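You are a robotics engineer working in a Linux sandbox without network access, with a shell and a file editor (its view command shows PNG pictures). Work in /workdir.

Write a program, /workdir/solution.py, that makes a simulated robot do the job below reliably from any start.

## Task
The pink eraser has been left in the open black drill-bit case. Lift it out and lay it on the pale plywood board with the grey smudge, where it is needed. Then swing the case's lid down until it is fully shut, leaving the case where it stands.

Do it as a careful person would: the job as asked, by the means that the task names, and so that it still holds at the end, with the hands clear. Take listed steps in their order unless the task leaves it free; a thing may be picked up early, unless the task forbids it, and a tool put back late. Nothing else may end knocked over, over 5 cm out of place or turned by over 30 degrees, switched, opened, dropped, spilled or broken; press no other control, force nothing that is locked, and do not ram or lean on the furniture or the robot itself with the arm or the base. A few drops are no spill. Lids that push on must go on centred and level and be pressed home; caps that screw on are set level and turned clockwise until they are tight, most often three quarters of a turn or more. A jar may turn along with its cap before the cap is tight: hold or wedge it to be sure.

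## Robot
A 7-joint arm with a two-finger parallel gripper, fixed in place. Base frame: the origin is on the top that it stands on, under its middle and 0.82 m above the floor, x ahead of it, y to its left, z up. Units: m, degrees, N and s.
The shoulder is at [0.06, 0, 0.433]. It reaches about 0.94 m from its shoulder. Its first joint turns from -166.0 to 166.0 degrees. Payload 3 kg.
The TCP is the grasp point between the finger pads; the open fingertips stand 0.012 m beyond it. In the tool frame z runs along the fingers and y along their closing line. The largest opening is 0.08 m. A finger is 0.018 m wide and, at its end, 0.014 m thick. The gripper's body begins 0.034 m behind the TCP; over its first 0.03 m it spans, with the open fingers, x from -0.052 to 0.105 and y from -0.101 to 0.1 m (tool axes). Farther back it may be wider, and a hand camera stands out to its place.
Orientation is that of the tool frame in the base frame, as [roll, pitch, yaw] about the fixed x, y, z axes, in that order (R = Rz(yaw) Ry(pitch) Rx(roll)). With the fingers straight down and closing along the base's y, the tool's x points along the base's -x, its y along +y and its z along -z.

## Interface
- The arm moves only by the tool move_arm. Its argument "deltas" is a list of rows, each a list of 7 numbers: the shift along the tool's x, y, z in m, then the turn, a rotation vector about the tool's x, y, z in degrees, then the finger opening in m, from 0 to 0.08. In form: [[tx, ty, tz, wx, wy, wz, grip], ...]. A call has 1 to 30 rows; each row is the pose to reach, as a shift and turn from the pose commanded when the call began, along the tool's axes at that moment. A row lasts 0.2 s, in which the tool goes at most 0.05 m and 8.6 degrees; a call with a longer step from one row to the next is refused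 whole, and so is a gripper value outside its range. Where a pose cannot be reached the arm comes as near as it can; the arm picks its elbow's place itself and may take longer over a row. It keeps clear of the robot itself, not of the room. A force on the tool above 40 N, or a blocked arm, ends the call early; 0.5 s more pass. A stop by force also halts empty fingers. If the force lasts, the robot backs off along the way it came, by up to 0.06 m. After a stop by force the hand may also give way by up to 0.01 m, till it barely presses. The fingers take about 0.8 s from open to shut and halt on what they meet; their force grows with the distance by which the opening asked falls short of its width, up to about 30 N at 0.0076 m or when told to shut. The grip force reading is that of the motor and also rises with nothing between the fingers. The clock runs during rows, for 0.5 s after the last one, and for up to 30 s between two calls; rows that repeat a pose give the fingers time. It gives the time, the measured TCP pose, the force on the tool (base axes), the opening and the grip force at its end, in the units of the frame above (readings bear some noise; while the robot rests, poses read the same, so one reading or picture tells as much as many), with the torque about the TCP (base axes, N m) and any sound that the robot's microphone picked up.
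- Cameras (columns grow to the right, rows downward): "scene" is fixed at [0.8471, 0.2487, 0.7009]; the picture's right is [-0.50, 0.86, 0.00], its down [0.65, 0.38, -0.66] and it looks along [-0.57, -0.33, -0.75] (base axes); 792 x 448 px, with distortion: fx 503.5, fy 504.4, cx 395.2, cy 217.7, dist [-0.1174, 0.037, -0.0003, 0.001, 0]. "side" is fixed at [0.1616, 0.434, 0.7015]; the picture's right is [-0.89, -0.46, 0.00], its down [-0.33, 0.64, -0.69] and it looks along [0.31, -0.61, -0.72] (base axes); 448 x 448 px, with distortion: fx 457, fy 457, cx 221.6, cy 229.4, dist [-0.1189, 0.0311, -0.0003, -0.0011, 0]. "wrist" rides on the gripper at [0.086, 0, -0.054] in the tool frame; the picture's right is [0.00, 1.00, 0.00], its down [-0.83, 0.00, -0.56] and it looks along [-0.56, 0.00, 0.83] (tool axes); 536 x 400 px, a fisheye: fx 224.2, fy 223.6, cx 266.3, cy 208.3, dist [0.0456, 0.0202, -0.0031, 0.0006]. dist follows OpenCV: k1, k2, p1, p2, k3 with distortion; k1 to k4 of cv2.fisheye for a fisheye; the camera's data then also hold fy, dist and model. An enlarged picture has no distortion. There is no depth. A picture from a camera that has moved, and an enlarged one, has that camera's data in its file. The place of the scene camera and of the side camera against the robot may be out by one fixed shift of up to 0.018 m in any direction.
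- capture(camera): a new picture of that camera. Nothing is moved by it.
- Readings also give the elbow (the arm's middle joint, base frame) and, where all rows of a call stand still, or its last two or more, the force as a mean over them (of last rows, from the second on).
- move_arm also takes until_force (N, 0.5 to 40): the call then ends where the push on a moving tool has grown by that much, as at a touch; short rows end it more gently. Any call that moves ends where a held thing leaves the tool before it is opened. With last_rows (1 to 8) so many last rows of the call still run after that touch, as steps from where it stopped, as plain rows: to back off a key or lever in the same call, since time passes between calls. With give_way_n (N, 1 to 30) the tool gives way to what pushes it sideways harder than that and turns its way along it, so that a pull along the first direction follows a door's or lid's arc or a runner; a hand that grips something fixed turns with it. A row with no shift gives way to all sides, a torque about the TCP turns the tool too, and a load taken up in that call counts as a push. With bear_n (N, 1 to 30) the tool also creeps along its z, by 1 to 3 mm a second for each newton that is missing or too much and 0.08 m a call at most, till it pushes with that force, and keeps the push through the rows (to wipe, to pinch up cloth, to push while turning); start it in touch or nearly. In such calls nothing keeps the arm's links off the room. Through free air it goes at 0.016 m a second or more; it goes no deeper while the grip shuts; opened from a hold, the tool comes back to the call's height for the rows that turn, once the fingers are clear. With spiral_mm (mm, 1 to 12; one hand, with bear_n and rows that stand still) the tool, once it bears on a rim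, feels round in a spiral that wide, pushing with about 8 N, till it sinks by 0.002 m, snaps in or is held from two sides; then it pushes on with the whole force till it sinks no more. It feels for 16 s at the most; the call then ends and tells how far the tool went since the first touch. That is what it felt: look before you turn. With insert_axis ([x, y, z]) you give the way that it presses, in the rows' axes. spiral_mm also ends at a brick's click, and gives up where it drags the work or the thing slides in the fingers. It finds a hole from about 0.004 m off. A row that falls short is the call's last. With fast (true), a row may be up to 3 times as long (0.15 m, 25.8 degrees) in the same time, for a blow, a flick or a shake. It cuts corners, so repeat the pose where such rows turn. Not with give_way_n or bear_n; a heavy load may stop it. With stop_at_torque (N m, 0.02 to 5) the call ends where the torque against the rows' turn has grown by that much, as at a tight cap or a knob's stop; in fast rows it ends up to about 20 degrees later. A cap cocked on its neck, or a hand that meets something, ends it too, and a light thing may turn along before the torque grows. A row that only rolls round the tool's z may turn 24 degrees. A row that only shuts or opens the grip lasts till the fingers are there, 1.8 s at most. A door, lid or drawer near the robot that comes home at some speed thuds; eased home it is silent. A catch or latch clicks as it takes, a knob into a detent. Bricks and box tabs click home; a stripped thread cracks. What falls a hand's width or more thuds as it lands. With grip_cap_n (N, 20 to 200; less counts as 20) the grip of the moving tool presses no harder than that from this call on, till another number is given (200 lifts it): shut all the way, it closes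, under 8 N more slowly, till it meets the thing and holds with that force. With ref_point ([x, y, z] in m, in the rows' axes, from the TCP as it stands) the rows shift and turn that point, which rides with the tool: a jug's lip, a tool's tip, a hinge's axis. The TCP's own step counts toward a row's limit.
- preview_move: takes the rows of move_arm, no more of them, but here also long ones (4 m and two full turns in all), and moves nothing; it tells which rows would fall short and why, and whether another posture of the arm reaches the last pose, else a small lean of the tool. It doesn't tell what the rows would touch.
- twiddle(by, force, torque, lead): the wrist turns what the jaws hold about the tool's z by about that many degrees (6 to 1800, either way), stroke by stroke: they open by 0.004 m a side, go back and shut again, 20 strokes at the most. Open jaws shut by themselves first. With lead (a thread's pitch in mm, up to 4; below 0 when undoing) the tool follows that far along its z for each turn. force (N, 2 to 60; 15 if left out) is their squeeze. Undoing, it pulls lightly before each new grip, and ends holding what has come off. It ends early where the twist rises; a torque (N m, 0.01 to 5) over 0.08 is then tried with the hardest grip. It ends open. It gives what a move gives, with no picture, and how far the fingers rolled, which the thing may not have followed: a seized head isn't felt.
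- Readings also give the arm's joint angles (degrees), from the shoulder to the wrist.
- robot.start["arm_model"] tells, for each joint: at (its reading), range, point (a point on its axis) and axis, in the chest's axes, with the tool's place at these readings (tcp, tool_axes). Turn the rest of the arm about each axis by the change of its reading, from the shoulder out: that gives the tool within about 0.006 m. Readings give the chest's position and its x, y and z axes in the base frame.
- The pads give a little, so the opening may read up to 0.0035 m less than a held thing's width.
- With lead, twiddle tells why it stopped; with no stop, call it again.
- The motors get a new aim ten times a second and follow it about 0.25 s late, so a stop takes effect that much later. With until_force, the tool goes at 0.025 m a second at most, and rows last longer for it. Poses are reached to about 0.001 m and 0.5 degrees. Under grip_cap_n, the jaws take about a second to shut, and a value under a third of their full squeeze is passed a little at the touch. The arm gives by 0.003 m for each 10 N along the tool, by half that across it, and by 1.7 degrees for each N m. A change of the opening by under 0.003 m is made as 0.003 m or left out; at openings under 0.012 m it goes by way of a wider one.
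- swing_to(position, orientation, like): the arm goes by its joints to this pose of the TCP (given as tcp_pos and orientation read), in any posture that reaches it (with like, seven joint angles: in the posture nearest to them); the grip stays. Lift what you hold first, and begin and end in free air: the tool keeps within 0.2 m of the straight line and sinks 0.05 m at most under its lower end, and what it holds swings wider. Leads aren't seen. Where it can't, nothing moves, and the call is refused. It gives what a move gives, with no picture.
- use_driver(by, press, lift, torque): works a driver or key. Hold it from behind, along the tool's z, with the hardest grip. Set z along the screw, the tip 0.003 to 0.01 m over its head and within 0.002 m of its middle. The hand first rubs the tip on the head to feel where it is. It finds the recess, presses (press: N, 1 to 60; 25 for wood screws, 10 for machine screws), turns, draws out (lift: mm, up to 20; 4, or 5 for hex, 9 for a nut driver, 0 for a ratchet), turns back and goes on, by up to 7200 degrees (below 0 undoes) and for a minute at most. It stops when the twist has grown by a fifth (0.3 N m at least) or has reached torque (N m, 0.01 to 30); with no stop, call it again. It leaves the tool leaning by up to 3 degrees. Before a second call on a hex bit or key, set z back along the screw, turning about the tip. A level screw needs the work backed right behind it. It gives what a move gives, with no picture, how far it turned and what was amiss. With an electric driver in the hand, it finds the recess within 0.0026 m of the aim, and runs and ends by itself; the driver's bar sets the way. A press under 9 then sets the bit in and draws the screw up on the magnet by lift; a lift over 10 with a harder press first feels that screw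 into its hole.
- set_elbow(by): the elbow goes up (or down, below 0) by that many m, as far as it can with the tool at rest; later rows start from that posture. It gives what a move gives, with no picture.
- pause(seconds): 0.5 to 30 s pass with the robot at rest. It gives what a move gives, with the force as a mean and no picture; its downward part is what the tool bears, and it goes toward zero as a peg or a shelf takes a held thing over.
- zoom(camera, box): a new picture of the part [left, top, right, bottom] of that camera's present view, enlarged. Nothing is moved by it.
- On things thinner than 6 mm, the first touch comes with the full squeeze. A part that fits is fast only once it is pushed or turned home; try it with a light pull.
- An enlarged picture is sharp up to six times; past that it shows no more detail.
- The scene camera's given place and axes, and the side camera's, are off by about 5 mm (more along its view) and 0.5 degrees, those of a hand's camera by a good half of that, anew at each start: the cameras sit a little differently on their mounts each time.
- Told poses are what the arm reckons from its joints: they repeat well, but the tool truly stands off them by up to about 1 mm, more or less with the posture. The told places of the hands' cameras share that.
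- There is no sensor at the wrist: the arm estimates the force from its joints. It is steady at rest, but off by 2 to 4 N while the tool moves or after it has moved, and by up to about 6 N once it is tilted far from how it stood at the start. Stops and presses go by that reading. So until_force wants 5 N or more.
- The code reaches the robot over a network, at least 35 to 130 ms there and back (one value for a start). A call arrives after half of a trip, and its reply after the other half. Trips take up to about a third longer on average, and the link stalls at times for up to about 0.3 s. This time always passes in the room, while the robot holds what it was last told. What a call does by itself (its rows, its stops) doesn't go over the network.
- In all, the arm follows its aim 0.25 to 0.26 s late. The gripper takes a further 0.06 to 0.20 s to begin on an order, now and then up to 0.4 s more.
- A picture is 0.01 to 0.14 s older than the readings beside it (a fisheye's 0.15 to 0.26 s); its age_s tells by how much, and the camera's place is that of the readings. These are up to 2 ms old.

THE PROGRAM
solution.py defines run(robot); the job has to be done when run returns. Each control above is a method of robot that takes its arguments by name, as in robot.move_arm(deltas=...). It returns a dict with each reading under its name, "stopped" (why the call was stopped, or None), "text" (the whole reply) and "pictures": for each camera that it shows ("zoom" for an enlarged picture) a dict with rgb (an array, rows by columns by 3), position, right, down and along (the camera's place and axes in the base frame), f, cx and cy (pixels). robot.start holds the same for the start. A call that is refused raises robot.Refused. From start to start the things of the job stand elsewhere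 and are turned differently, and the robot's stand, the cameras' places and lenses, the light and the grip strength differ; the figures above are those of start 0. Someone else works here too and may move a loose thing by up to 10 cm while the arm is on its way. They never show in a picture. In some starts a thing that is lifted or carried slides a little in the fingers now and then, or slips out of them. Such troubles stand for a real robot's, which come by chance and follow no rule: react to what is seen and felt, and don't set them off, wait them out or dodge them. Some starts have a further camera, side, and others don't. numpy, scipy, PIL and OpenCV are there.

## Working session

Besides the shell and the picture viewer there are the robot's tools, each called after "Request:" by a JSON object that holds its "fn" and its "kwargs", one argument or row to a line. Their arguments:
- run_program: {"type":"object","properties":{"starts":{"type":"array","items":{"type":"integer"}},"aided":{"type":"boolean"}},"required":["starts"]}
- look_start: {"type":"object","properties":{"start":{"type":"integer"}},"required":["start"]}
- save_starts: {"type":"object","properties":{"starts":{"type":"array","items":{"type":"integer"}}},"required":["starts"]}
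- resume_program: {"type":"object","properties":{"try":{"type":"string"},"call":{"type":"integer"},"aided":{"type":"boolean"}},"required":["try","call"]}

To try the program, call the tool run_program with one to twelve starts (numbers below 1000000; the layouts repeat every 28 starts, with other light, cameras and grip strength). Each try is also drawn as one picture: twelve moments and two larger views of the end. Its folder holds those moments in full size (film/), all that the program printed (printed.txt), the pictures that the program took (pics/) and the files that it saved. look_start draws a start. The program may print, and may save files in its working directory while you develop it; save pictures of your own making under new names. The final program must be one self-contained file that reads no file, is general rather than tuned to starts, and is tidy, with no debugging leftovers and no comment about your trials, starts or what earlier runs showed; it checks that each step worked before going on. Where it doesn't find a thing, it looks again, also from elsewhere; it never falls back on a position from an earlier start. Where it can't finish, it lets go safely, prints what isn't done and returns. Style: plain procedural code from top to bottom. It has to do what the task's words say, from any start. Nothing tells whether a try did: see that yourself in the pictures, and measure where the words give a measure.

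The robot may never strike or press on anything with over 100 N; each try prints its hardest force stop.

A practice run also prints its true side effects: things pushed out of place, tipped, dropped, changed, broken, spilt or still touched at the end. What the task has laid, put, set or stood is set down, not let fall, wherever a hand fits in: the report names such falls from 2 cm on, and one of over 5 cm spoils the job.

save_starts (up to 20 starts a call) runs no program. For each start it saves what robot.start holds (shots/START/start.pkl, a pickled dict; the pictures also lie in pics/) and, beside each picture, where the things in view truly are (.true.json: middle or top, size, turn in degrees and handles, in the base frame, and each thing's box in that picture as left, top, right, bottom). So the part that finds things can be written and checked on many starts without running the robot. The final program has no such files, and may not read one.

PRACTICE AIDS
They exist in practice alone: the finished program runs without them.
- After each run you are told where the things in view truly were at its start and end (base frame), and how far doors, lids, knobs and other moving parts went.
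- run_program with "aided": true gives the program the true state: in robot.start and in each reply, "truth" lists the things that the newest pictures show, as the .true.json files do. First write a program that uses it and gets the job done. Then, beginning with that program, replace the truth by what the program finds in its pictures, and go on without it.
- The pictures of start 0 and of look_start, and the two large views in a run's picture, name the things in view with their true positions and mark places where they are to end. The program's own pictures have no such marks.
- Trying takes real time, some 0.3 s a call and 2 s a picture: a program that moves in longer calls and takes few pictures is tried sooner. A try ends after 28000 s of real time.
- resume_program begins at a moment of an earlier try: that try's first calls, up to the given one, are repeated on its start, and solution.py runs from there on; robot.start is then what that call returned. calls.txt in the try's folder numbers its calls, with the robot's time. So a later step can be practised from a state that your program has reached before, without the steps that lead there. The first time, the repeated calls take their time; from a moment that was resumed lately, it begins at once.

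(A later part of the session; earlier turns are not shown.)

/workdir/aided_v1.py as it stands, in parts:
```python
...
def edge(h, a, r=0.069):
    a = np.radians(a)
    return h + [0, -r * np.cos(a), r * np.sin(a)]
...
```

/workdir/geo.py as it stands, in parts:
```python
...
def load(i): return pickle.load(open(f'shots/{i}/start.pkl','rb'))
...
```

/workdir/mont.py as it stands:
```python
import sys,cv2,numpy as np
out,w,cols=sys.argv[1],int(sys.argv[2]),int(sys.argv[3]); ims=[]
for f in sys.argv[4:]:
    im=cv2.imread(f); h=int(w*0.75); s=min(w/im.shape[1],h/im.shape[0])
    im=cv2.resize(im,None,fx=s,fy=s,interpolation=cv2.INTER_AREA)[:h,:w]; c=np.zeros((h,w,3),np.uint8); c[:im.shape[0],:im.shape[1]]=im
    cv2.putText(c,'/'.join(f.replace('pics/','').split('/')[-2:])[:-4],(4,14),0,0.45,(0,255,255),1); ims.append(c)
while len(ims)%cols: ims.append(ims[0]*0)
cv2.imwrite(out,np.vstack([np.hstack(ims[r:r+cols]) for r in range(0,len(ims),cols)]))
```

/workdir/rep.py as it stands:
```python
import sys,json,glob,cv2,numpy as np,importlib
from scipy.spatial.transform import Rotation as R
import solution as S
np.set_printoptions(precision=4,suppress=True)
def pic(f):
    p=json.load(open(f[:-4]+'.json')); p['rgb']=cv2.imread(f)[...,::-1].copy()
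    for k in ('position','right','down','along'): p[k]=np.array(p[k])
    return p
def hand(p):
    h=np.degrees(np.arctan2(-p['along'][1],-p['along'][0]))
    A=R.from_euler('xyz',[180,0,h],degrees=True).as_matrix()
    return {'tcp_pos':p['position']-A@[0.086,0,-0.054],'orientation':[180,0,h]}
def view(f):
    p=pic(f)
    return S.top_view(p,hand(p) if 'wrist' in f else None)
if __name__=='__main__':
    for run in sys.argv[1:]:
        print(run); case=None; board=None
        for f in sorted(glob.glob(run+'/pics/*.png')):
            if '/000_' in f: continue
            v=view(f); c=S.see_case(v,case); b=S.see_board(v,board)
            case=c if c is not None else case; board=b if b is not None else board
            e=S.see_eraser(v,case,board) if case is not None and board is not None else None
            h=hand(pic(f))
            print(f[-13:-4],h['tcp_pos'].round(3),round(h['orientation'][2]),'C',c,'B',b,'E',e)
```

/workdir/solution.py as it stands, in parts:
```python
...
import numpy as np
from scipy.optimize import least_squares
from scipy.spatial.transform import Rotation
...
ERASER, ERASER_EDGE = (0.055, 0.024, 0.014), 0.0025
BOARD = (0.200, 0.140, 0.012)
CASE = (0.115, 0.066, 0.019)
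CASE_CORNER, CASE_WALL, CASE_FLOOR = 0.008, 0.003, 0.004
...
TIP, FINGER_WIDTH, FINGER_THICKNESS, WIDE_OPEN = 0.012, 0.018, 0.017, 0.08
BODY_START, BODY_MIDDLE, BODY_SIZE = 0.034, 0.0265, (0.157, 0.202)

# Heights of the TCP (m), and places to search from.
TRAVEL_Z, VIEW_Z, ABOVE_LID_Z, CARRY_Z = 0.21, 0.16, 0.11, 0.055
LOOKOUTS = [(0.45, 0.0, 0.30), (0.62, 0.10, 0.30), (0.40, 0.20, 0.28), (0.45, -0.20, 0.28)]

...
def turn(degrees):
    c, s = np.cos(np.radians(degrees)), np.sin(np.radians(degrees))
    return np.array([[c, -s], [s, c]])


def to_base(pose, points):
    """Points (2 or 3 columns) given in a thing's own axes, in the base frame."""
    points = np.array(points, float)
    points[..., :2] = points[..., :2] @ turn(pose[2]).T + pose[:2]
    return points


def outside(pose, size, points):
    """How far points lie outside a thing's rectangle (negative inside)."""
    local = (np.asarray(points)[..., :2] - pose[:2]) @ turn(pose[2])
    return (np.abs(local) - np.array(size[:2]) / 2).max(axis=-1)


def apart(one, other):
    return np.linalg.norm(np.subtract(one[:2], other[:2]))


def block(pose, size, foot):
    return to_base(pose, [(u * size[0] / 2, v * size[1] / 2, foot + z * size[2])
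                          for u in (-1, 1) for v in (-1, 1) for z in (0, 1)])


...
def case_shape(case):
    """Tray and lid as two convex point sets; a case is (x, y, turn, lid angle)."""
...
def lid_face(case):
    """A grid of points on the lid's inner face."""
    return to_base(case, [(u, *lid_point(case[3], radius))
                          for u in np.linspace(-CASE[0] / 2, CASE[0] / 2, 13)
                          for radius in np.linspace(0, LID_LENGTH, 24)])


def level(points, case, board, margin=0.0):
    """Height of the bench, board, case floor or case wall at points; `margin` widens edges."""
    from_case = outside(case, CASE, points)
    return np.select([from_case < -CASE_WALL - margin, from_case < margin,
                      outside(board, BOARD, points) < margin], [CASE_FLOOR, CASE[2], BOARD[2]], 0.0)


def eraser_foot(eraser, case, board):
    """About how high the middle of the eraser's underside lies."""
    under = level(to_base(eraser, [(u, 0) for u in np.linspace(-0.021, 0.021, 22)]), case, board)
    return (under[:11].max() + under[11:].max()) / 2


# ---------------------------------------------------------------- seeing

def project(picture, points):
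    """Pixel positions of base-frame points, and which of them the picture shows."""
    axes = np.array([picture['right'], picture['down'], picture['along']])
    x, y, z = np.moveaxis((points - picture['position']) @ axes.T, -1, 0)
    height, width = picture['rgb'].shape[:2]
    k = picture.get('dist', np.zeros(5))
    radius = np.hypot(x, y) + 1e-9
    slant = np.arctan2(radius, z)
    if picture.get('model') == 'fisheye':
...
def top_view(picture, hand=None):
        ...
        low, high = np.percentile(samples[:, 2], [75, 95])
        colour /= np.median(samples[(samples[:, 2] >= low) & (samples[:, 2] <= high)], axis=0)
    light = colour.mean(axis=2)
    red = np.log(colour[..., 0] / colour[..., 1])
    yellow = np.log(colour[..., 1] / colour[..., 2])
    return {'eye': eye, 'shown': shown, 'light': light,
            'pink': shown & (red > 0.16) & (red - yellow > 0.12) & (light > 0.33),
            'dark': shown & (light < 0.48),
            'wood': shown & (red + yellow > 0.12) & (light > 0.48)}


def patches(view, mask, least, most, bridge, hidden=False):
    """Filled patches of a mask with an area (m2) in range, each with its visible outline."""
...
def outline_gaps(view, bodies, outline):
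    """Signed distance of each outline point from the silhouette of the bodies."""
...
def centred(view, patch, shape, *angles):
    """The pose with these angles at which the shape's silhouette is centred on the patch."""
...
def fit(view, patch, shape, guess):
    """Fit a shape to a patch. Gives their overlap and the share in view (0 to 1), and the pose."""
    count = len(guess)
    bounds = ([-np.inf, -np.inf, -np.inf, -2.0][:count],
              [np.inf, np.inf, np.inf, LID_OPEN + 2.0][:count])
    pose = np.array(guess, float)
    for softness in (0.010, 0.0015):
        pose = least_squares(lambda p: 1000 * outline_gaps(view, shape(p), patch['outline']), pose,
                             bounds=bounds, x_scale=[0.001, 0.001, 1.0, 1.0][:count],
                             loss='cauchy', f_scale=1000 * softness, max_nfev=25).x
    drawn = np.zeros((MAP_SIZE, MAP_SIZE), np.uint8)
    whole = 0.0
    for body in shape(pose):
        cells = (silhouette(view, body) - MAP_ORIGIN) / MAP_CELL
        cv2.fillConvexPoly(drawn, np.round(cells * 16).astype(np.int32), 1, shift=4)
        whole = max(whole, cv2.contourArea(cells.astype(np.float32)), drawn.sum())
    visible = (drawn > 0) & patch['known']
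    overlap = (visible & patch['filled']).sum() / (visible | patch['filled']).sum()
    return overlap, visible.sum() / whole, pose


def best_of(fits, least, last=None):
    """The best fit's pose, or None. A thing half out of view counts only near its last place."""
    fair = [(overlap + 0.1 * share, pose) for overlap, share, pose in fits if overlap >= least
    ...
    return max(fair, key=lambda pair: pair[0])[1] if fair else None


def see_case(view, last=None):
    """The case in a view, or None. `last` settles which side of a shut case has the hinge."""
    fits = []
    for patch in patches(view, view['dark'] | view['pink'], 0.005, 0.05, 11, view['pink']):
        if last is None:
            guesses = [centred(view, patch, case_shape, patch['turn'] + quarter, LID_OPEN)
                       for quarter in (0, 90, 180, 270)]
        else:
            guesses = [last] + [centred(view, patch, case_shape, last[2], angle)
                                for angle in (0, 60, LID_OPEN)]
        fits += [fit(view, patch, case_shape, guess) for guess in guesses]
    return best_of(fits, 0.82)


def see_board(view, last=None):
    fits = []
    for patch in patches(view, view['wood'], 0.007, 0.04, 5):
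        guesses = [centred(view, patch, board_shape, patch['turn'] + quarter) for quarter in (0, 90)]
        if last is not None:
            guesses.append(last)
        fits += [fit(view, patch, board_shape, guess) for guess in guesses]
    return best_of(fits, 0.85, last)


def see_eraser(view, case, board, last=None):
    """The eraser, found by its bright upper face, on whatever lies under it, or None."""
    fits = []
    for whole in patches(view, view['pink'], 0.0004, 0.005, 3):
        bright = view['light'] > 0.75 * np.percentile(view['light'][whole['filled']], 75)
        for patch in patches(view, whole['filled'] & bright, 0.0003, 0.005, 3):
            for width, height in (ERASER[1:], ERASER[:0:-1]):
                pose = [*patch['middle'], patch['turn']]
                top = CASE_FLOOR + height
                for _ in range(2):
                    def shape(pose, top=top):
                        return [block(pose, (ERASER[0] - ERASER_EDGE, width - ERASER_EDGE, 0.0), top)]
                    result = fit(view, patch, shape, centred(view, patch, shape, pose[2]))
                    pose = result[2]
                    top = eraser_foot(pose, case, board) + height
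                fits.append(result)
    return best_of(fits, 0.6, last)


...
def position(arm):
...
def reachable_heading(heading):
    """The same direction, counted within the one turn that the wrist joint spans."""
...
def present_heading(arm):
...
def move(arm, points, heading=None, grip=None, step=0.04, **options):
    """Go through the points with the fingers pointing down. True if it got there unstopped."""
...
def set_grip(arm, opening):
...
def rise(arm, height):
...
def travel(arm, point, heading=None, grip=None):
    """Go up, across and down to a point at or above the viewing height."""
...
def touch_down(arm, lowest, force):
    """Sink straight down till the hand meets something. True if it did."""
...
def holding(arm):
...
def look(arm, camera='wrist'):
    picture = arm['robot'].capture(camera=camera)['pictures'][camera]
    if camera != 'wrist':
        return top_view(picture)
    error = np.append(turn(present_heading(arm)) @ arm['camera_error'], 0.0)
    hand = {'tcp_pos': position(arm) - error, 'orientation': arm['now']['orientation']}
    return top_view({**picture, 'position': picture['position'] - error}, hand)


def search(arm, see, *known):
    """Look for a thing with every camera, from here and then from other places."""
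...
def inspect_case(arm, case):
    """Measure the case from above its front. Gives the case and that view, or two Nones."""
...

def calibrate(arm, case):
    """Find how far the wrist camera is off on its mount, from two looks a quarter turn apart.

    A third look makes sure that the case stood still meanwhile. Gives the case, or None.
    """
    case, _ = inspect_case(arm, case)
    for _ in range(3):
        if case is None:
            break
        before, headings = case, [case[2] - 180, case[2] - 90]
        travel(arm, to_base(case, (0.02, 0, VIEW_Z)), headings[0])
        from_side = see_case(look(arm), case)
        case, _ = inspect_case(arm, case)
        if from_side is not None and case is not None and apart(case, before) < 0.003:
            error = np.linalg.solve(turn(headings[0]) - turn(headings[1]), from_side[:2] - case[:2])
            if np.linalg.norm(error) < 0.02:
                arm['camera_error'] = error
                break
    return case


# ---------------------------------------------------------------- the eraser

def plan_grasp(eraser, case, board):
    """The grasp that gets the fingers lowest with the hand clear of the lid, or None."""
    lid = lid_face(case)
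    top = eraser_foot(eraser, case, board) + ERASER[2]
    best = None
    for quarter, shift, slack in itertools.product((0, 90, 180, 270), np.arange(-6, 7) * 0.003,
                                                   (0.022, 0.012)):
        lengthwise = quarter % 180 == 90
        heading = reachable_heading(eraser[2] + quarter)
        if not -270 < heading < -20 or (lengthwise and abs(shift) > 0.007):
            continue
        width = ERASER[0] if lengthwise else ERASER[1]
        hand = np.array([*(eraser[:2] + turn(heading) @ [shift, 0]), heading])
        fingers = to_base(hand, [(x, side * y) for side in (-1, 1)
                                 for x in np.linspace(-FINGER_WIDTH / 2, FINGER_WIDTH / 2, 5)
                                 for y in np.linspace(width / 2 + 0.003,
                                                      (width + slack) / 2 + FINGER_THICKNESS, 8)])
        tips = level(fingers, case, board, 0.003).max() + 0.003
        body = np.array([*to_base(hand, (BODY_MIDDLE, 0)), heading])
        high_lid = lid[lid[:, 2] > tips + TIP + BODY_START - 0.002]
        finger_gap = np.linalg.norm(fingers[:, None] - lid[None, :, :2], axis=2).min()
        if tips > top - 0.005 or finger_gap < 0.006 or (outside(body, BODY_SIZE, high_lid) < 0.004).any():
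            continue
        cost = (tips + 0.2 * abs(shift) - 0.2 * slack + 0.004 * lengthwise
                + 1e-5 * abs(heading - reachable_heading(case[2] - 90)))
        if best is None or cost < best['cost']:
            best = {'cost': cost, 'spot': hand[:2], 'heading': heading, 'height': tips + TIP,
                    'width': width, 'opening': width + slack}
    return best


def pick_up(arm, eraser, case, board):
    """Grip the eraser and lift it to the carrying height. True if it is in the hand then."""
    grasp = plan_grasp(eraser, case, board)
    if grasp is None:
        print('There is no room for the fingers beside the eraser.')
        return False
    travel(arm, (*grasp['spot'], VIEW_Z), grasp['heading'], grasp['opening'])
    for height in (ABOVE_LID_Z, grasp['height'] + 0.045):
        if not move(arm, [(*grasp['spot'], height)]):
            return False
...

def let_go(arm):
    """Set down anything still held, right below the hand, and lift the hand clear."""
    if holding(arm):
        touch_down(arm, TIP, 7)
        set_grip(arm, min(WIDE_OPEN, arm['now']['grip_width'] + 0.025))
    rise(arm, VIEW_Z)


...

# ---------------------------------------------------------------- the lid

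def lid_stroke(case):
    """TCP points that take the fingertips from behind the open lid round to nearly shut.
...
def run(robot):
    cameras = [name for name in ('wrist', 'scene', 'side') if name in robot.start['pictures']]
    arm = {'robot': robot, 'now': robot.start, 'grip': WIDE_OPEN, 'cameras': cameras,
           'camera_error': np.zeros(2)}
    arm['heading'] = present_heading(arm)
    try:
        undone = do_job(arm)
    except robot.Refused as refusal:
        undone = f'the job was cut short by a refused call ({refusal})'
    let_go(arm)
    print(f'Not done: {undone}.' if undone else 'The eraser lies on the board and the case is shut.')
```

```bash
cd /workdir; python3 - <<'EOF'
s=open('sol_v1.py').read()
def rep(a,b):
    global s
    assert s.count(a)==1,(s.count(a),a)
    s=s.replace(a,b)
def between(a,b,new):
    global s
    i=s.index(a); j=s.index(b,i)
    s=s[:i]+new+s[j:]

rep("""# Heights of the TCP (m), and places to search from.
TRAVEL_Z, VIEW_Z, ABOVE_LID_Z, CARRY_Z = 0.21, 0.16, 0.11, 0.055
""","""# Heights of the TCP (m), how far the eraser is lifted, and places to search from.
TRAVEL_Z, VIEW_Z, ABOVE_LID_Z, LIFT = 0.21, 0.16, 0.11, 0.036
""")
between("def eraser_foot","\n\n# ---------------------------------------------------------------- seeing",'''def eraser_foot(eraser, case, board):
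    """About how high the middle of the eraser's underside lies; it may lean on an edge."""
    grid = [[(u, v) for v in np.linspace(-0.008, 0.008, 8)] for u in np.linspace(-0.021, 0.021, 22)]
    under = level(to_base(eraser, grid), case, board)
    return min(under[:11].max() + under[11:].max(), under[:, :4].max() + under[:, 4:].max()) / 2


def clear_of_lid(hand, height, room, case):
    """Whether the hand, and a rectangle of size `room` round its fingers, keep off the lid."""
    lid = lid_face(case)
    body = np.array([*to_base(hand, (BODY_MIDDLE, 0)), hand[2]])
    beside_body = lid[lid[:, 2] > height + BODY_START - 0.002]
    beside_fingers = lid[lid[:, 2] > height - TIP - 0.02]
    return ((outside(body, BODY_SIZE, beside_body) > 0.004).all()
            and (outside(hand, room, beside_fingers) > 0.006).all())
''')
rep("'wood': shown & (red + yellow > 0.12) & (light > 0.48)}","'wood': shown & (red + yellow > 0.12) & (light > 0.25)}")
rep("    pose = np.array(guess, float)\n","    pose = np.clip(guess, *bounds)\n")
rep('''def see_case(view, last=None):''','''def dark_patches(view):
    return patches(view, view['dark'] | view['pink'], 0.005, 0.05, 11, view['pink'])


def see_case(view, last=None):''')
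rep("for patch in patches(view, view['dark'] | view['pink'], 0.005, 0.05, 11, view['pink']):","for patch in dark_patches(view):")
rep('''def see_board(view, last=None):
    fits = []
    for patch in patches(view, view['wood'], 0.007, 0.04, 5):
''','''def see_board(view, last=None):
    """The board, told from other wood by its size and its pale face, or None."""
    fits = []
    for patch in patches(view, view['wood'], 0.007, 0.04, 5):
        if np.median(view['light'][patch['filled']]) < 0.68:
            continue
''')
rep("    error = np.append(turn(present_heading(arm)) @ arm['camera_error'], 0.0)\n",
    "    error = to_base((0, 0, present_heading(arm)), arm['camera_error'])\n")
between("def calibrate","\n\n# ---------------------------------------------------------------- the eraser",'''def mount_error(looks, case):
    """The camera's offset with which all looks show one and the same case, or None."""
    def gaps(unknown):
        for heading, view, outline in looks:
            told = view['eye']
            eye = told - to_base((0, 0, heading), unknown[:3])
            points = eye[:2] + (outline - told[:2]) * eye[2] / told[2]
            yield 1000 * outline_gaps({'eye': eye}, case_shape(unknown[3:]), points)

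    best = least_squares(lambda unknown: np.concatenate(list(gaps(unknown))), [0, 0, 0, *case],
                         x_scale=[0.001] * 5 + [1, 1], loss='soft_l1').x
    agree = all(np.median(np.abs(gap)) < 1.5 for gap in gaps(best))
    return best[:3] if agree and np.linalg.norm(best[:3]) < 0.025 else None


def calibrate(arm, case):
    """Find how far the wrist camera is off on its mount. Gives the case, or None.

    It looks at the case from the front, from the side and from the front again; the looks
    agree only if the case stood still meanwhile.
    """
    for _ in range(3):
        case, view = inspect_case(arm, case)
        if case is None:
            break
        looks = []
        for spot, heading in ((None, -90), ((0.02, 0), -180), ((0, 0.02), -90)):
            if spot is not None:
                travel(arm, to_base(case, (*spot, VIEW_Z)), case[2] + heading)
                view = look(arm)
            seen = see_case(view, case)
            if seen is not None:
                outline = np.vstack([patch['outline'] for patch in dark_patches(view)])
                near = np.abs(outline_gaps(view, case_shape(seen), outline)) < 0.007
                looks.append((present_heading(arm), view, outline[near]))
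        error = mount_error(looks, case) if len(looks) == 3 else None
        if error is not None:
            arm['camera_error'] = error
            break
    return case
''')
between("def plan_grasp","\n\n# ---------------------------------------------------------------- the lid",'''def plan_grasp(eraser, case, board):
    """The grasp that gets the fingers lowest with the hand clear of the lid, or None."""
    top = eraser_foot(eraser, case, board) + ERASER[2]
    best = None
    for quarter, shift, slack in itertools.product((0, 90, 180, 270), np.arange(-6, 7) * 0.003,
                                                   (0.022, 0.012, 0.007)):
        lengthwise = quarter % 180 == 90
        heading = reachable_heading(eraser[2] + quarter)
        if not -280 < heading < -20 or (lengthwise and abs(shift) > 0.007):
            continue
        width = ERASER[0] if lengthwise else ERASER[1]
        span = width + slack + 2 * FINGER_THICKNESS
        offset = turn(heading) @ [shift, 0]
        hand = np.array([*(eraser[:2] + offset), heading])
        fingers = to_base(hand, [(x, side * y) for side in (-1, 1)
                                 for x in np.linspace(-FINGER_WIDTH / 2, FINGER_WIDTH / 2, 5)
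                                 for y in np.linspace(width / 2 + 0.003, span / 2, 8)])
        tips = level(fingers, case, board, 0.002).max() + 0.003
        if tips > top - 0.004 or not clear_of_lid(hand, tips + TIP, (FINGER_WIDTH, span), case):
            continue
        cost = (tips + 0.2 * abs(shift) - 0.4 * slack + 0.004 * lengthwise
                + 1e-5 * abs(heading - reachable_heading(case[2] - 90)))
        if best is None or cost < best['cost']:
            best = {'cost': cost, 'spot': hand[:2], 'heading': heading, 'height': tips + TIP,
                    'offset': offset, 'width': width, 'opening': width + slack}
    return best


def pick_up(arm, eraser, case, board):
    """Grip the eraser and lift it a little. Gives the grasp if it is held then, else None."""
    grasp = plan_grasp(eraser, case, board)
    if grasp is None:
        print('There is no room for the fingers beside the eraser; looking again.')
        return None
    travel(arm, (*grasp['spot'], VIEW_Z), grasp['heading'], grasp['opening'])
    for height in (ABOVE_LID_Z, grasp['height'] + 0.045):
        if not move(arm, [(*grasp['spot'], height)]):
            return None
        seen = see_eraser(look(arm), case, board, eraser)
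        if seen is None or apart(seen, eraser) > 0.008:
            print('The eraser is not where it was; looking again.')
            return None
    move(arm, [(*grasp['spot'], grasp['height'])], step=0.005, until_force=7)
    if position(arm)[2] > grasp['height'] + 0.005:
        print('The fingers met something on the way down; looking again.')
        return None
    set_grip(arm, 0.0)
    if not holding(arm) or arm['now']['grip_width'] > grasp['width'] + 0.006:
        print('The fingers missed the eraser; looking again.')
        set_grip(arm, grasp['opening'])
        return None
    move(arm, [(*grasp['spot'], grasp['height'] + LIFT)], step=0.01)
    return grasp


def plan_landing(grasp, case, board):
    """Where the TCP goes to lay the eraser as near the board's middle as the lid allows."""
    places = sorted(itertools.product(np.linspace(-0.06, 0.06, 13), np.linspace(-0.03, 0.03, 7)),
                    key=np.linalg.norm)
    spots = to_base(board, places) + grasp['offset']
    room = (ERASER[0], WIDE_OPEN + 2 * FINGER_THICKNESS)
    return next((spot for spot in spots
                 if clear_of_lid([*spot, grasp['heading']], BOARD[2] + TIP, room, case)), spots[0])


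def carry(arm, grasp, target, case):
    """Carry the eraser low to a spot, going round the front of the case. True if still held."""
    way = [position(arm)[:2], target]
    if outside(case, CASE, np.linspace(*way, 30)).min() < 0.03:
        along = (np.array(way) - case[:2]) @ turn(case[2])[:, 0]
        along[1] = np.clip(along[1], -CASE[0] / 2 - 0.04, CASE[0] / 2 + 0.04)
        way[1:1] = to_base(case, [(u, -(CASE[1] + ERASER[0]) / 2 - 0.01) for u in along])
    height = position(arm)[2]
    room = (ERASER[0], ERASER[0] + 2 * FINGER_THICKNESS)
    ahead = [spot for a, b in zip(way, way[1:]) for spot in np.linspace(a, b, 10)[1:]]
    if not all(clear_of_lid([*spot, grasp['heading']], height, room, case) for spot in ahead):
        height = max(height, ABOVE_LID_Z + 0.02)
        rise(arm, height)
    return (holding(arm) and move(arm, [(*spot, height) for spot in way[1:]], step=0.025)
            and holding(arm))


def lay_down(arm, grasp, case, board):
    """Set the held eraser on the board. Gives whether it did, and the board as last seen."""
    for looks_left in range(4, -1, -1):
        target = plan_landing(grasp, case, board)
        if looks_left < 4 and apart(target, position(arm)) < 0.012:
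            break
        if not looks_left or not carry(arm, grasp, target, case):
            return False, board
        seen = search(arm, see_board, board)
        if seen is None:
            return False, board
        board = seen
    if position(arm)[2] > grasp['height'] + LIFT + 0.01:
        move(arm, [(*position(arm)[:2], grasp['height'] + LIFT)], step=0.02)
    for force in (6, 9):
        if holding(arm) and position(arm)[2] > BOARD[2] + TIP + 0.007:
            touch_down(arm, BOARD[2] + TIP - 0.003, force)
    if not holding(arm):
        return False, board
    release(arm)
    return True, board


def release(arm):
    set_grip(arm, min(WIDE_OPEN, arm['now']['grip_width'] + 0.025))


def let_go(arm):
    """Set down anything still held, right below the hand, and lift the hand clear."""
    if holding(arm):
        touch_down(arm, TIP, 7)
        release(arm)
    rise(arm, VIEW_Z)


def lies_on_board(eraser, board):
    return outside(board, BOARD, block(eraser, ERASER, 0.0)).max() < -0.005


def check_eraser(arm, case, board):
    """Whether the eraser is seen lying on the board, and the board as now seen."""
    view = look(arm)
    seen, eraser = see_board(view, board), see_eraser(view, case, board)
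    if seen is None or eraser is None:
        seen = search(arm, see_board, board)
        if seen is None:
            return False, board
        travel(arm, (*seen[:2], VIEW_Z))
        eraser = search(arm, see_eraser, case, seen)
    return eraser is not None and lies_on_board(eraser, seen), seen


def move_eraser(arm, case, board):
    """Bring the eraser onto the board, picking it up again if it slips. Gives done, case, board."""
    for _ in range(8):
        seen, view = inspect_case(arm, case)
        if seen is None:
            print('The case cannot be found.')
            break
        case = seen
        seen = see_board(view, board)
        seen = seen if seen is not None else search(arm, see_board, board)
        if seen is None:
            print('The board cannot be found.')
            break
        board = seen
        eraser = see_eraser(view, case, board)
        if eraser is None or outside(case, CASE, eraser) > 0:
            eraser = eraser if eraser is not None else search(arm, see_eraser, case, board)
            if eraser is None:
                print('The eraser cannot be found.')
                break
            travel(arm, (*eraser[:2], VIEW_Z))
            view = look(arm)
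            seen = see_board(view, board)
            board = seen if seen is not None else board
            eraser = see_eraser(view, case, board)
        grasp = pick_up(arm, eraser, case, board) if eraser is not None else None
        if grasp is None:
            let_go(arm)
            continue
        laid, board = lay_down(arm, grasp, case, board)
        let_go(arm)
        if not laid:
            print('The eraser did not get to the board in the hand; picking it up again.')
            continue
        done, board = check_eraser(arm, case, board)
        if done:
            return True, case, board
    return False, case, board
''')
rep("'camera_error': np.zeros(2)}","'camera_error': np.zeros(3)}")
rep("""    let_go(arm)
    print(f'Not done""","""    try:
        let_go(arm)
    except robot.Refused as refusal:
        print(f'The hand could not be lifted clear ({refusal}).')
    print(f'Not done""")
open('solution.py','w').write(s)
EOF
export OMP_NUM_THREADS=1 OPENBLAS_NUM_THREADS=1; python3 cal.py runs/008_start10[1-6] runs/008_start109 runs/008_start110 | cut -c1-150 | awk '{print}' | grep -v "B None"
```

```text
runs/008_start101 err [-4.2  1.8 -4.4] case [  0.4496   0.0508 359.7325 120.2831] [0.8, 0.9, 1.1]
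    008 [0.45  0.074 0.161] C [ -0.9   0.3 360.  122. ] B [ 1.2 -0.1 90. ] E [-1.1 -0.7 90.4]
    015 [0.449 0.041 0.11 ] C None B [  3.   -1.  269.9] E [ 0.4  0.1 89.4]
    024 [0.648 0.077 0.056] C None B [  1.3  -0.7 269.5] E None
    033 [0.452 0.148 0.116] C [ -0.1  -0.3 359.7 122. ] B [ 4.2 -0.1 89.5] E [198.9  33.6  88.9]
    042 [0.45  0.072 0.161] C [ -0.9  -4.3 359.   -2. ] B [ 3.1 -1.2 89.7] E [197.7  33.2  89.1]
runs/008_start102 err [-0.4  1.9 -1. ] case [  0.3501   0.0506 359.9356 122.1008] [0.9, 0.7, 1.1]
    008 [0.353 0.07  0.161] C [  0.3   1.1 359.9 122. ] B [ 5.   0.6 90.1] E [ 0.2 -0.5 89.7]
    015 [0.351 0.045 0.111] C None B [  3.7  -1.3 269.6] E [-0.6 -0.1 90.2]
    024 [0.555 0.08  0.055] C None B [ -1.3  -1.3 270. ] E None
    034 [0.35  0.147 0.115] C [ -0.1   2.2 360.1 118.3] B [ 4.8  0.9 89.6] E None
    043 [0.351 0.07  0.16 ] C [ -0.   -3.6 360.5  -2. ] B [ 5.3  1.5 90.2] E [208.2  32.7  89.2]
runs/008_start103 err [ 0.5 -0.4  2.6] case [  0.349   -0.0007 360.0435 122.0477] [0.9, 0.7, 1.2]
    010 [0.348 0.02  0.162] C [ -1.2  -0.2 360.3 122. ] B [ 1.8  0.1 90.4] E [-1.3 -1.9 90.5]
    016 [ 0.348 -0.006  0.111] C None B [  3.7  -1.4 269.2] E [-1.3 -0.8 90. ]
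    025 [0.556 0.03  0.055] C None B [  0.2  -2.  270. ] E None
    027 [0.544 0.026 0.056] C None B [-2.8 -2.4 90. ] E None
    037 [0.345 0.098 0.116] C [ -1.5   0.7 360.  118.3] B [ 2.9 -0.4 89.7] E None
    045 [0.345 0.022 0.161] C [ -1.5  -3.7 359.9  -2. ] B [ 2.3 -0.8 90. ] E [194.8  29.9  90.7]
runs/008_start104 err [ 0.1 -2.6 -2.4] case [  0.3497   0.0006 360.2724 121.701 ] [1.5, 0.6, 3.2]
    010 [0.348 0.017 0.161] C [ -0.2   2.6 360.4 122. ] B [ 3.1  3.5 90.3] E [-0.1  0.3 90.7]
    016 [ 0.349 -0.005  0.11 ] C None B [  4.3  -0.  269.9] E [ 0.1  0.4 89.5]
    025 [0.55  0.029 0.056] C None B [ -1.8  -0.6 270.3] E None
    035 [0.349 0.096 0.115] C [ -1.7   0.8 360.1 119.6] B [ 1.7  0.9 89.9] E None
    043 [0.349 0.019 0.16 ] C [  0.2  -3.6 360.1  -2. ] B [ 3.6  1.1 90.1] E [202.7  32.4  88.7]
runs/008_start105 err [-0.9  2.1 -6.3] case [  0.4494   0.0503 359.8804 121.7924] [0.8, 0.7, 0.6]
    010 [0.45  0.07  0.161] C [ -0.8   0.2 360.  122. ] B [ 2.1 -0.9 90. ] E [-1.2 -0.8 90.3]
    027 [0.452 0.036 0.11 ] C None B [  2.6  -1.  269.9] E [-1.5 -0.1 90.2]
    035 [0.648 0.074 0.056] C None B [ -1.6  -0.1 270. ] E None
    045 [0.456 0.146 0.115] C [ -0.4   0.8 360.4 122. ] B [ 2.3  1.8 89.9] E [199.1  40.6  89.2]
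    053 [0.456 0.069 0.16 ] C [ -0.1  -2.6 359.9  -2. ] B [ 1.4 -0.5 90. ] E [197.6  39.4  89.2]
runs/008_start106 err [-1.4  1.3 -4.4] case [  0.3509   0.0511 359.8486 121.2762] [0.9, 0.6, 0.8]
    008 [0.354 0.07  0.16 ] C [  1.2   1.4 360.  122. ] B [ 4. -0. 90.] E [ 1.  -0.1 90.6]
    015 [0.352 0.04  0.111] C None B [  5.7  -0.1 269.7] E [ 1.2  0.8 90.1]
    024 [0.55  0.078 0.056] C None B [-1.1  0.2 90. ] E None
    034 [0.355 0.147 0.115] C [  0.4   0.5 360.  122. ] B [ 3.2  0.9 89.9] E [201.3  36.7  88.5]
    042 [0.355 0.07  0.161] C [  0.6  -2.5 359.4  -2. ] B [ 2.4  0.1 90.2] E [200.9  36.1  89.7]
runs/008_start109 err [ 0.1 -0.1 -6. ] case [  0.2996   0.0003 359.9804 120.2573] [0.7, 0.6, 0.7]
    010 [0.301 0.02  0.16 ] C [ -0.3   0.2 360.  121.9] B [ 1.4 -0.5 89.7] E [-0.4 -0.8 90.1]
    027 [ 0.298 -0.013  0.11 ] C None B [  3.8  -1.9 269.5] E [-0.3 -0.6 89.5]
    035 [0.497 0.024 0.056] C None B [ -1.   -1.  269.9] E None
    045 [0.293 0.095 0.115] C [ -3.7  -0.5 359.2 121. ] B [ 3.1 -0.8 89.7] E None
    053 [ 0.292 -0.008  0.155] C [ -3.9  -2.4 358.7  -2. ] B [ 2.6 -1.  89.7] E [199.   35.3  88.6]
runs/008_start110 err [-1.  -0.2 -1.2] case [  0.35     0.0012 360.2827 121.9823] [0.7, 0.6, 0.7]
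    010 [0.35  0.022 0.161] C [  0.4   1.5 360.6 122. ] B [ 3.5  2.2 90.3] E [-0.   0.1 90.3]
    017 [ 0.351 -0.002  0.11 ] C None B [  1.3   0.1 269.9] E [-2.2  0.1 90. ]
    026 [0.553 0.032 0.055] C None B [ -1.   -0.1 270. ] E None
    036 [0.35  0.098 0.116] C [  0.2   2.1 360.5 118.7] B [ 3.3  2.2 90. ] E None
    044 [0.351 0.021 0.161] C [  0.1  -1.5 360.4  -2. ] B [ 3.8  2.3 90.2] E [205.2  35.   90. ]
```

```bash
cd /workdir; python3 - <<'EOF'
s=open('solution.py').read()
i=s.index("    for looks_left in range(4, -1, -1):\n        target"); j=s.index("    if position(arm)[2] > grasp['height'] + LIFT + 0.01")
s=s[:i]+'''    target = plan_landing(grasp, case, board)
    for _ in range(4):
        seen = search(arm, see_board, board) if carry(arm, grasp, target, case) else None
        if seen is None:
            return False, board
        board, target = seen, plan_landing(grasp, case, seen)
        if apart(target, position(arm)) < 0.012:
            break
    else:
        return False, board
'''+s[j:]
open('solution.py','w').write(s)
EOF
cat > fp3.py <<'EOF'
import glob,numpy as np,cv2,pickle
from multiprocessing import Pool
import solution as S
from rep import view
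def one(f):
    cv2.setNumThreads(1)
    return f,S.see_board(view(f))
if __name__=='__main__':
    fs=sorted(glob.glob('runs/00[78]*/pics/*.png'))+sorted(glob.glob('shots/*/pics/*.png'))
    with Pool(2) as P: res=dict(P.map(one,fs,8))
    old=pickle.load(open('fp.pkl','rb'))
    ok=lambda p:0.47<p[0]<0.74 and 0<p[1]<0.11
    oldok={r[0] for r in old if r[1]=='B' and r[2]>=.85 and r[3]>.75 and ok(r[4])}
    new={f for f,p in res.items() if p is not None and ok(p)}
    print(len(oldok),len(new),'lost',sorted(oldok-new),'false',[(f,p) for f,p in res.items() if p is not None and not ok(p)])
EOF
export OMP_NUM_THREADS=1 OPENBLAS_NUM_THREADS=1; time python3 fp3.py
```

```text
276 280 lost ['runs/008_start101/pics/000_side.png'] false []
real	0m40.938s
user	1m16.167s
sys	0m2.838s
```

```bash
cd /workdir; cp solution.py sol_v2.py; cat > drop_tail.py <<'EOF'


# ---- DEV ONLY: let the eraser go at chosen places
_SETS = [[(0,-0.008),(0,-0.02),(0,-0.03),(0,-0.04),(0,-0.05)],
         [(0,-0.06),(0.0975,-0.07),(0.116,-0.053),(0.124,-0.045),(0.132,-0.037),(0.138,-0.03)]]
_todo = []
_lay, _plan, _run, _move_eraser = lay_down, plan_grasp, run, move_eraser
def plan_grasp(eraser, case, board):
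    g = _plan(eraser, case, board)
    loc = (eraser[:2]-case[:2]) @ turn(case[2])
    print('  eraser', (loc*1000).round(1), round(eraser[2]), 'foot', round(1000*eraser_foot(eraser,case,board),1),
          None if g is None else dict(h=round(g['height'],4), hd=round(g['heading']), off=(g['offset']*1000).round(), w=g['width'], op=round(g['opening'],3)))
    return g
def lay_down(arm, grasp, case, board):
    if not _todo:
        return _lay(arm, grasp, case, board)
    uv = _todo.pop(0)
    print('DROP', uv, 'width', arm['now']['grip_width'], 'case', case.round(4))
    z = max(position(arm)[2], 0.055)
    move(arm, [(*(to_base(case, uv) + grasp['offset']), z)], step=0.02)
    release(arm)
    return False, board
def move_eraser(arm, case, board):
    r = _move_eraser(arm, case, board)
    return r if r[0] else _move_eraser(arm, r[1], r[2])
def run(robot):
    _todo.extend(_SETS[WHICH])
    _run(robot)
EOF
(cat sol_v2.py; sed 's/WHICH/0/' drop_tail.py) > solution.py
```

```text
(no output)
```

Request:
{"fn": "run_program", "kwargs": {
  "starts": [4]
}}

```text
start 4: the program ran to its end; ended at 72 s after 74 calls; force stops 0; side effects: pink eraser was let fall 2 cm into its place; picture: runs/009_start4/film.png
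truly, at the start (base frame, m): pink eraser middle [0.5, 0.05, 0.011], turned 90.0 degrees; plywood layout board middle [0.7, 0.08, 0.006], turned 90.0 degrees; bit case lid middle [0.5, 0.102, 0.049], turned to 120.2 degrees (shut 0.0, open 120.0); drill bit case middle [0.5, 0.05, 0.01], turned 0.0 degrees; tall pine block middle [0.318, 0.396, 0.076], turned 90.0 degrees; tall pine block middle [0.358, 0.357, 0.076], turned 90.0 degrees; tall pine block middle [0.278, 0.319, 0.076], turned 90.0 degrees; tall pine block middle [0.397, 0.395, 0.076], turned 90.0 degrees; tall pine block middle [0.238, 0.357, 0.076], turned 90.0 degrees; medium pine block middle [0.278, 0.357, 0.051], turned 90.0 degrees; medium pine block middle [0.318, 0.319, 0.051], turned 90.0 degrees; tall pine block middle [0.198, 0.357, 0.076], turned 90.0 degrees; medium pine block middle [0.238, 0.396, 0.051], turned 90.0 degrees; medium pine block middle [0.358, 0.319, 0.051], turned 90.0 degrees; medium pine block middle [0.397, 0.357, 0.051], turned 90.0 degrees; tall pine block middle [0.437, 0.319, 0.076], turned 90.0 degrees
truly, at the end (base frame, m): pink eraser middle [0.502, 0.026, 0.024], turned 99.0 degrees; plywood layout board middle [0.7, 0.08, 0.006], turned 90.0 degrees; bit case lid middle [0.498, 0.102, 0.049], turned to 120.3 degrees (shut 0.0, open 120.0); drill bit case middle [0.498, 0.05, 0.01], turned 0.0 degrees; tall pine block middle [0.437, 0.319, 0.076], turned 90.0 degrees; tall pine block middle [0.557, 0.319, 0.076], turned 90.0 degrees; medium pine block middle [0.517, 0.319, 0.051], turned 90.0 degrees; short pine block middle [0.477, 0.319, 0.025], turned 90.0 degrees; medium pine block middle [0.397, 0.319, 0.051], turned 90.0 degrees; medium pine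 block middle [0.596, 0.319, 0.051], turned 90.0 degrees; tall pine block middle [0.477, 0.357, 0.076], turned 90.0 degrees; tall pine block middle [0.557, 0.357, 0.076], turned 90.0 degrees; medium pine block middle [0.358, 0.319, 0.051], turned 90.0 degrees; medium pine block middle [0.636, 0.319, 0.051], turned 90.0 degrees; medium pine block middle [0.437, 0.357, 0.051], turned 90.0 degrees; medium pine block middle [0.397, 0.357, 0.051], turned 90.0 degrees
truly, parts that move: bit case lid turns from 0 (shut) to 120 (open) degrees: 120.2 at the start, 120.2 to 120.3 on the way, 120.3 at the end
  eraser [-0.3 -1.7] 89 foot 4.0 {'h': np.float64(0.019), 'hd': -91, 'off': array([-0., -3.]), 'w': 0.024, 'op': 0.046}
DROP (0, -0.008) width 0.0216 case [4.988000e-01 5.090000e-02 3.599355e+02 1.220000e+02]
The eraser did not get to the board in the hand; picking it up again.
  eraser [-1.5 -5.7] 91 foot 4.0 {'h': np.float64(0.019), 'hd': -89, 'off': array([0., 0.]), 'w': 0.024, 'op': 0.046}
DROP (0, -0.02) width 0.0218 case [4.983000e-01 5.070000e-02 3.600493e+02 1.220000e+02]
The eraser did not get to the board in the hand; picking it up again.
  eraser [  0.2 -22.1] 91 foot 11.5 {'h': np.float64(0.019), 'hd': -89, 'off': array([-0.,  6.]), 'w': 0.024, 'op': 0.046}
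DROP (0, -0.03) width 0.0218 case [4.97600e-01 5.09000e-02 3.59981e+02 1.22000e+02]
The eraser did not get to the board in the hand; picking it up again.
  eraser [  4.6 -25.6] 101 foot 11.5 None
There is no room for the fingers beside the eraser; looking again.
  eraser [  4.5 -26.1] 101 foot 11.5 None
There is no room for the fingers beside the eraser; looking again.
  eraser [  4.3 -26.8] 101 foot 11.5 None
There is no room for the fingers beside the eraser; looking again.
  eraser [  4.4 -25.7] 101 foot 11.5 None
There is no room for the fingers beside the eraser; looking again.
  eraser [  4.3 -26.9] 101 foot 11.5 None
There is no room for the fingers beside the eraser; looking again.
  eraser [  4.5 -26.3] 101 foot 11.5 None
There is no room for the fingers beside the eraser; looking again.
  eraser [  4.7 -26.7] 101 foot 11.5 None
There is no room for the fingers beside the eraser; looking again.
  eraser [  4.6 -26.6] 101 foot 11.5 None
There is no room for the fingers beside the eraser; looking again.
  eraser [  4.6 -25.9] 101 foot 11.5 None
There is no room for the fingers beside the eraser; looking again.
  eraser [  4.2 -25.6] 100 foot 11.5 None
There is no room for the fingers beside the eraser; looking again.
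  eraser [  4.5 -26.5] 101 foot 11.5 None
There is no room for the fingers beside the eraser; looking again.
  eraser [  4.6 -26. ] 101 foot 11.5 None
There is no room for the fingers beside the eraser; looking again.
  eraser [  4.4 -26.6] 101 foot 11.5 None
There is no room for the fingers beside the eraser; looking again.
Not done: the eraser is not on the board, and the lid is not shut.
```

```bash
cd /workdir; ls runs/009_start4/pics/*wrist.png | sed -n 8,18p | tr '\n' ' '; python3 mont.py v/a.png 536 3 $(ls runs/009_start4/pics/*wrist.png | sed -n '10p;13p;16p')
```

```text
runs/009_start4/pics/016_wrist.png runs/009_start4/pics/018_wrist.png runs/009_start4/pics/028_wrist.png runs/009_start4/pics/031_wrist.png runs/009_start4/pics/034_wrist.png runs/009_start4/pics/043_wrist.png runs/009_start4/pics/047_wrist.png runs/009_start4/pics/049_wrist.png runs/009_start4/pics/059_wrist.png runs/009_start4/pics/061_wrist.png runs/009_start4/pics/063_wrist.png 
```

View /workdir/v/a.png

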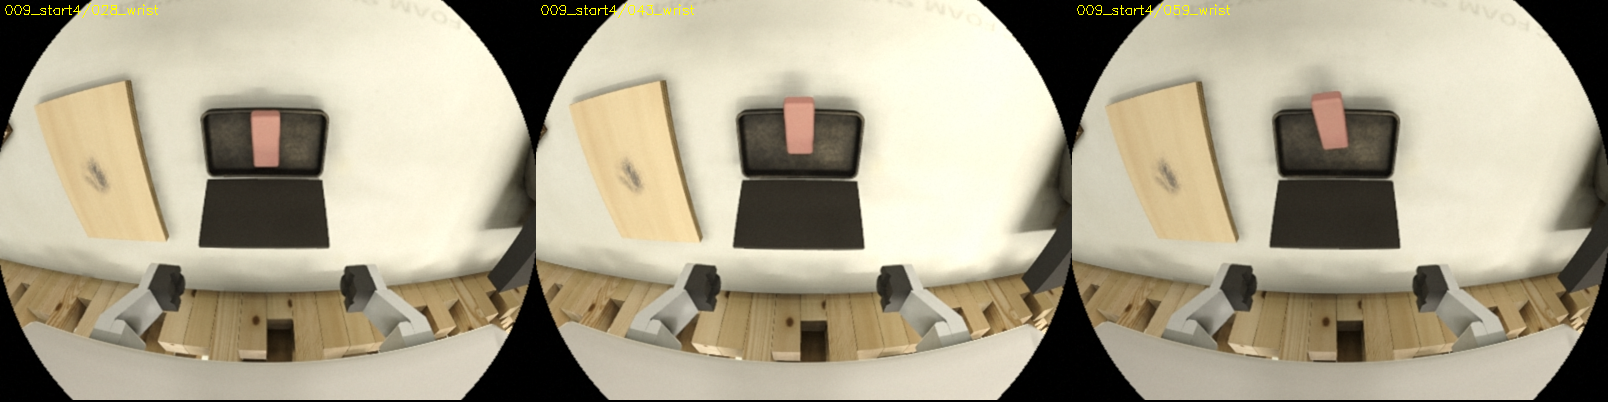

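```bash
cd /workdir; python3 - <<'EOF'
s=open('sol_v2.py').read()
def rep(a,b):
    global s
    assert s.count(a)==1,(s.count(a),a)
    s=s.replace(a,b)
def between(a,b,new):
    global s
    i=s.index(a); j=s.index(b,i)
    s=s[:i]+new+s[j:]
rep("import least_squares","import least_squares, linprog")
between("def eraser_foot","\n\ndef clear_of_lid",'''def resting_plane(eraser, case, board):
    """The eraser's underside, which may lean on an edge: its middle's height, and two slopes.

    It is the lowest plane that lies on or above all that is under the eraser.
    """
    grid = np.array([(1, u, v) for u in np.linspace(-0.022, 0.022, 23) for v in (-0.008, 0, 0.008)])
    under = level(to_base(eraser, grid[:, 1:]), case, board)
    return linprog([1, 0, 0], A_ub=-grid, b_ub=-under, bounds=[(0, 1), (-0.7, 0.7), (-0.7, 0.7)]).x
''')
between("            for width, height in (ERASER[1:]","    return best_of(fits, 0.6",'''            for width, height in (ERASER[1:], ERASER[:0:-1]):
                face = np.array([(1, u * (ERASER[0] - ERASER_EDGE), v * (width - ERASER_EDGE))
                                 for u in (-0.5, 0.5) for v in (-0.5, 0.5)])
                pose, plane = [*patch['middle'], patch['turn']], [CASE_FLOOR, 0, 0]
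                for _ in range(3):
                    def shape(pose, corners=np.c_[face[:, 1:], face @ plane + height]):
                        return [to_base(pose, corners)]
                    result = fit(view, patch, shape, centred(view, patch, shape, pose[2]))
                    pose = result[2]
                    plane = resting_plane(pose, case, board)
                fits.append(result)
''')
between("def plan_grasp","\n\ndef pick_up",'''def plan_grasp(eraser, case, board):
    """The grasp that takes the eraser deepest and squarest, clear of the lid, or None."""
    plane = resting_plane(eraser, case, board)
    best = None
    for quarter, askew, shift, slack in itertools.product(
            (0, 90, 180, 270), range(-24, 25, 8), np.arange(-6, 7) * 0.003, (0.022, 0.012, 0.007)):
        lengthwise = quarter % 180 == 90
        heading = reachable_heading(eraser[2] + quarter + askew)
        if not -280 < heading < -20 or (lengthwise and (abs(shift) > 0.007 or abs(askew) > 10)):
            continue
        slant = np.radians(abs(askew))
        width = ERASER[0 if lengthwise else 1] / np.cos(slant) + FINGER_WIDTH * np.tan(slant)
        span = width + slack + 2 * FINGER_THICKNESS
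        held_at = turn(quarter) @ [shift, 0]
        hand = np.array([*to_base(eraser, held_at), heading])
        fingers = to_base(hand, [(x, side * y) for side in (-1, 1)
                                 for x in np.linspace(-FINGER_WIDTH / 2, FINGER_WIDTH / 2, 5)
                                 for y in np.linspace(width / 2 + 0.003, span / 2, 8)])
        underside = plane @ [1, *held_at]
        tips = max(level(fingers, case, board, 0.002).max() + 0.003, underside - 0.002)
        if tips > underside + ERASER[2] - 0.004 or width + slack > WIDE_OPEN:
            continue
        cost = (max(tips - underside, 0.003) + 0.2 * abs(shift) + 0.02 * slant - 0.4 * slack
                + 0.004 * lengthwise + 1e-5 * abs(heading - reachable_heading(case[2] - 90)))
        if ((best is None or cost < best['cost'])
                and clear_of_lid(hand, tips + TIP, (FINGER_WIDTH, span), case)):
            best = {'cost': cost, 'spot': hand[:2], 'heading': heading, 'height': tips + TIP,
                    'offset': hand[:2] - eraser[:2], 'width': width, 'opening': width + slack}
    return best
''')
open('sol_v2.py','w').write(s)
t=open('drop_tail.py').read()
t=t.replace("round(1000*eraser_foot(eraser,case,board),1)","(resting_plane(eraser,case,board)*[1000,1,1]).round(2)").replace("h=round(g['height'],4)","h=float(round(g['height'],4))").replace("w=g['width']","w=float(round(g['width'],3))").replace("op=round(g['opening'],3)","op=float(round(g['opening'],3))").replace(", 'case', case.round(4))",")")
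open('drop_tail.py','w').write(t)
EOF
cp sol_v2.py solution.py; cat > gm.py <<'EOF'
import numpy as np,time,solution as S
case=np.array([0.4,0.05,0,120.]); board=np.array([0.6,0.08,90.])
t=time.time(); print(S.plan_grasp(np.array([0.4,0.05,90.]),case,board),time.time()-t)
us=np.arange(-0.09,0.161,0.01)
for ang in (90,101,120):
    print(ang, 'u from -90 to 160 mm')
    for v in np.arange(0.0,-0.091,-0.01):
        row=''
        for u in us:
            e=np.array([0.4+u,0.05+v,ang]); g=S.plan_grasp(e,case,board)
            row+='.' if g is None else ('L' if g['width']>0.05 else 'x')
        print(f'{v*1000:4.0f}',row)
EOF
export OMP_NUM_THREADS=1 OPENBLAS_NUM_THREADS=1; time python3 gm.py
```

```text
{'cost': np.float64(-0.0046), 'spot': array([0.4  , 0.044]), 'heading': np.float64(-90.0), 'height': np.float64(0.019), 'offset': array([ 0.   , -0.006]), 'width': np.float64(0.024), 'opening': np.float64(0.046)} 0.36760616302490234
90 u from -90 to 160 mm
   0 ...xx..xxxxx..xx......xxxx
 -10 ...xxxxxxxxxxxxx......xxxx
 -20 xxxxxxxxxxxxxxxxxxx...xxxx
 -30 xxxxxxxxxxxxxxxxxxx...xxxx
 -40 xxxxxxxxxxxxxxxxxxx...xxxx
 -50 xxxxxxxxxxxxxxxxxxxLLLxxxx
 -60 xxxxxxxxxxxxxxxxxxxLLLxxxx
 -70 xxxxxxxxxxxxxxxxxxxxxxxxxx
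 -80 xxxxxxxxxxxxxxxxxxxxxxxxxx
 -90 xxxxxxxxxxxxxxxxxxxxxxxxxx
101 u from -90 to 160 mm
   0 ..xxx..xxxx..xxx..x..xxxxx
 -10 L.xxxxxxxxxxxxxx..x..xxxxx
 -20 L..xxxxxxxxxxxxxxxx..xxxxx
 -30 xxxxxxxxxxxxxxxxxxx..xxxxx
 -40 xxxxxxxxxxxxxxxxxxx..xxxxx
 -50 xxxxxxxxxxxxxxxxxxxLLLxxxx
 -60 xxxxxxxxxxxxxxxxxxxLLLxxxx
 -70 xxxxxxxxxxxxxxxxxxxLLLxxxx
 -80 xxxxxxxxxxxxxxxxxxxxxxxxxx
 -90 xxxxxxxxxxxxxxxxxxxxxxxxxx
120 u from -90 to 160 mm
   0 Lxxxx..xxx...xxxxxxx.xxxxx
 -10 L.xxxxxxxxxxxxxxxxxx.xxxxx
 -20 LLxxxxxxxxxxxxxxxxxx.xxxxx
 -30 LLLxxxxxxxxxxxxxxxxx.xxxxx
 -40 LLLxxxxxxxxxxxxxxxxx.xxxxx
 -50 xxxxxxxxxxxxxxxxxxxLLxxxxx
 -60 xxxxxxxxxxxxxxxxxxxLLLxxxx
 -70 xxxxxxxxxxxxxxxxxxxLLLLxxx
 -80 xxxxxxxxxxxxxxxxxxxLLLLxxx
 -90 xxxxxxxxxxxxxxxxxxxxxxxxxx
real	4m21.350s
user	4m19.972s
sys	0m0.187s
```

```bash
cd /workdir; sed -i 's|along\[1\] = np.clip(along\[1\], -CASE\[0\] / 2 - 0.04, CASE\[0\] / 2 + 0.04)|along[1] = np.clip(along[1], -CASE[0] / 2 - 0.07, CASE[0] / 2 + 0.07)|' sol_v2.py; grep -n "np.clip(along" sol_v2.py
python3 - <<'EOF'
t=open('/workdir/drop_tail.py').read()
t=t.replace("[(0,-0.06),(0.0975,-0.07),(0.116,-0.053),(0.124,-0.045),(0.132,-0.037),(0.138,-0.03)]","[(0,-0.06),(0.0975,-0.07),(0.116,-0.07),(0.125,-0.07),(0.133,-0.062),(0.124,-0.055)]")
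t=t.replace("_SETS[WHICH]","_SETS[0 if robot.start['tcp_pos'][1] < YSPLIT else 1]")
open('/workdir/drop_tail.py','w').write(t)
import pickle
for i in (4,5,6,7,8,9): print(i,pickle.load(open(f'/workdir/shots/{i}/start.pkl','rb'))['tcp_pos'])
EOF
(cat sol_v2.py; sed 's/YSPLIT/0.0/' drop_tail.py) > solution.py
```

```text
519:        along[1] = np.clip(along[1], -CASE[0] / 2 - 0.07, CASE[0] / 2 + 0.07)
4 [0.3157, 0.3885, 0.2566]
5 [0.3446, 0.2805, 0.3176]
6 [0.459, -0.1564, 0.3037]
7 [0.2854, 0.3392, 0.3207]
8 [0.4828, -0.0464, 0.2922]
9 [0.5388, -0.1508, 0.2465]
```

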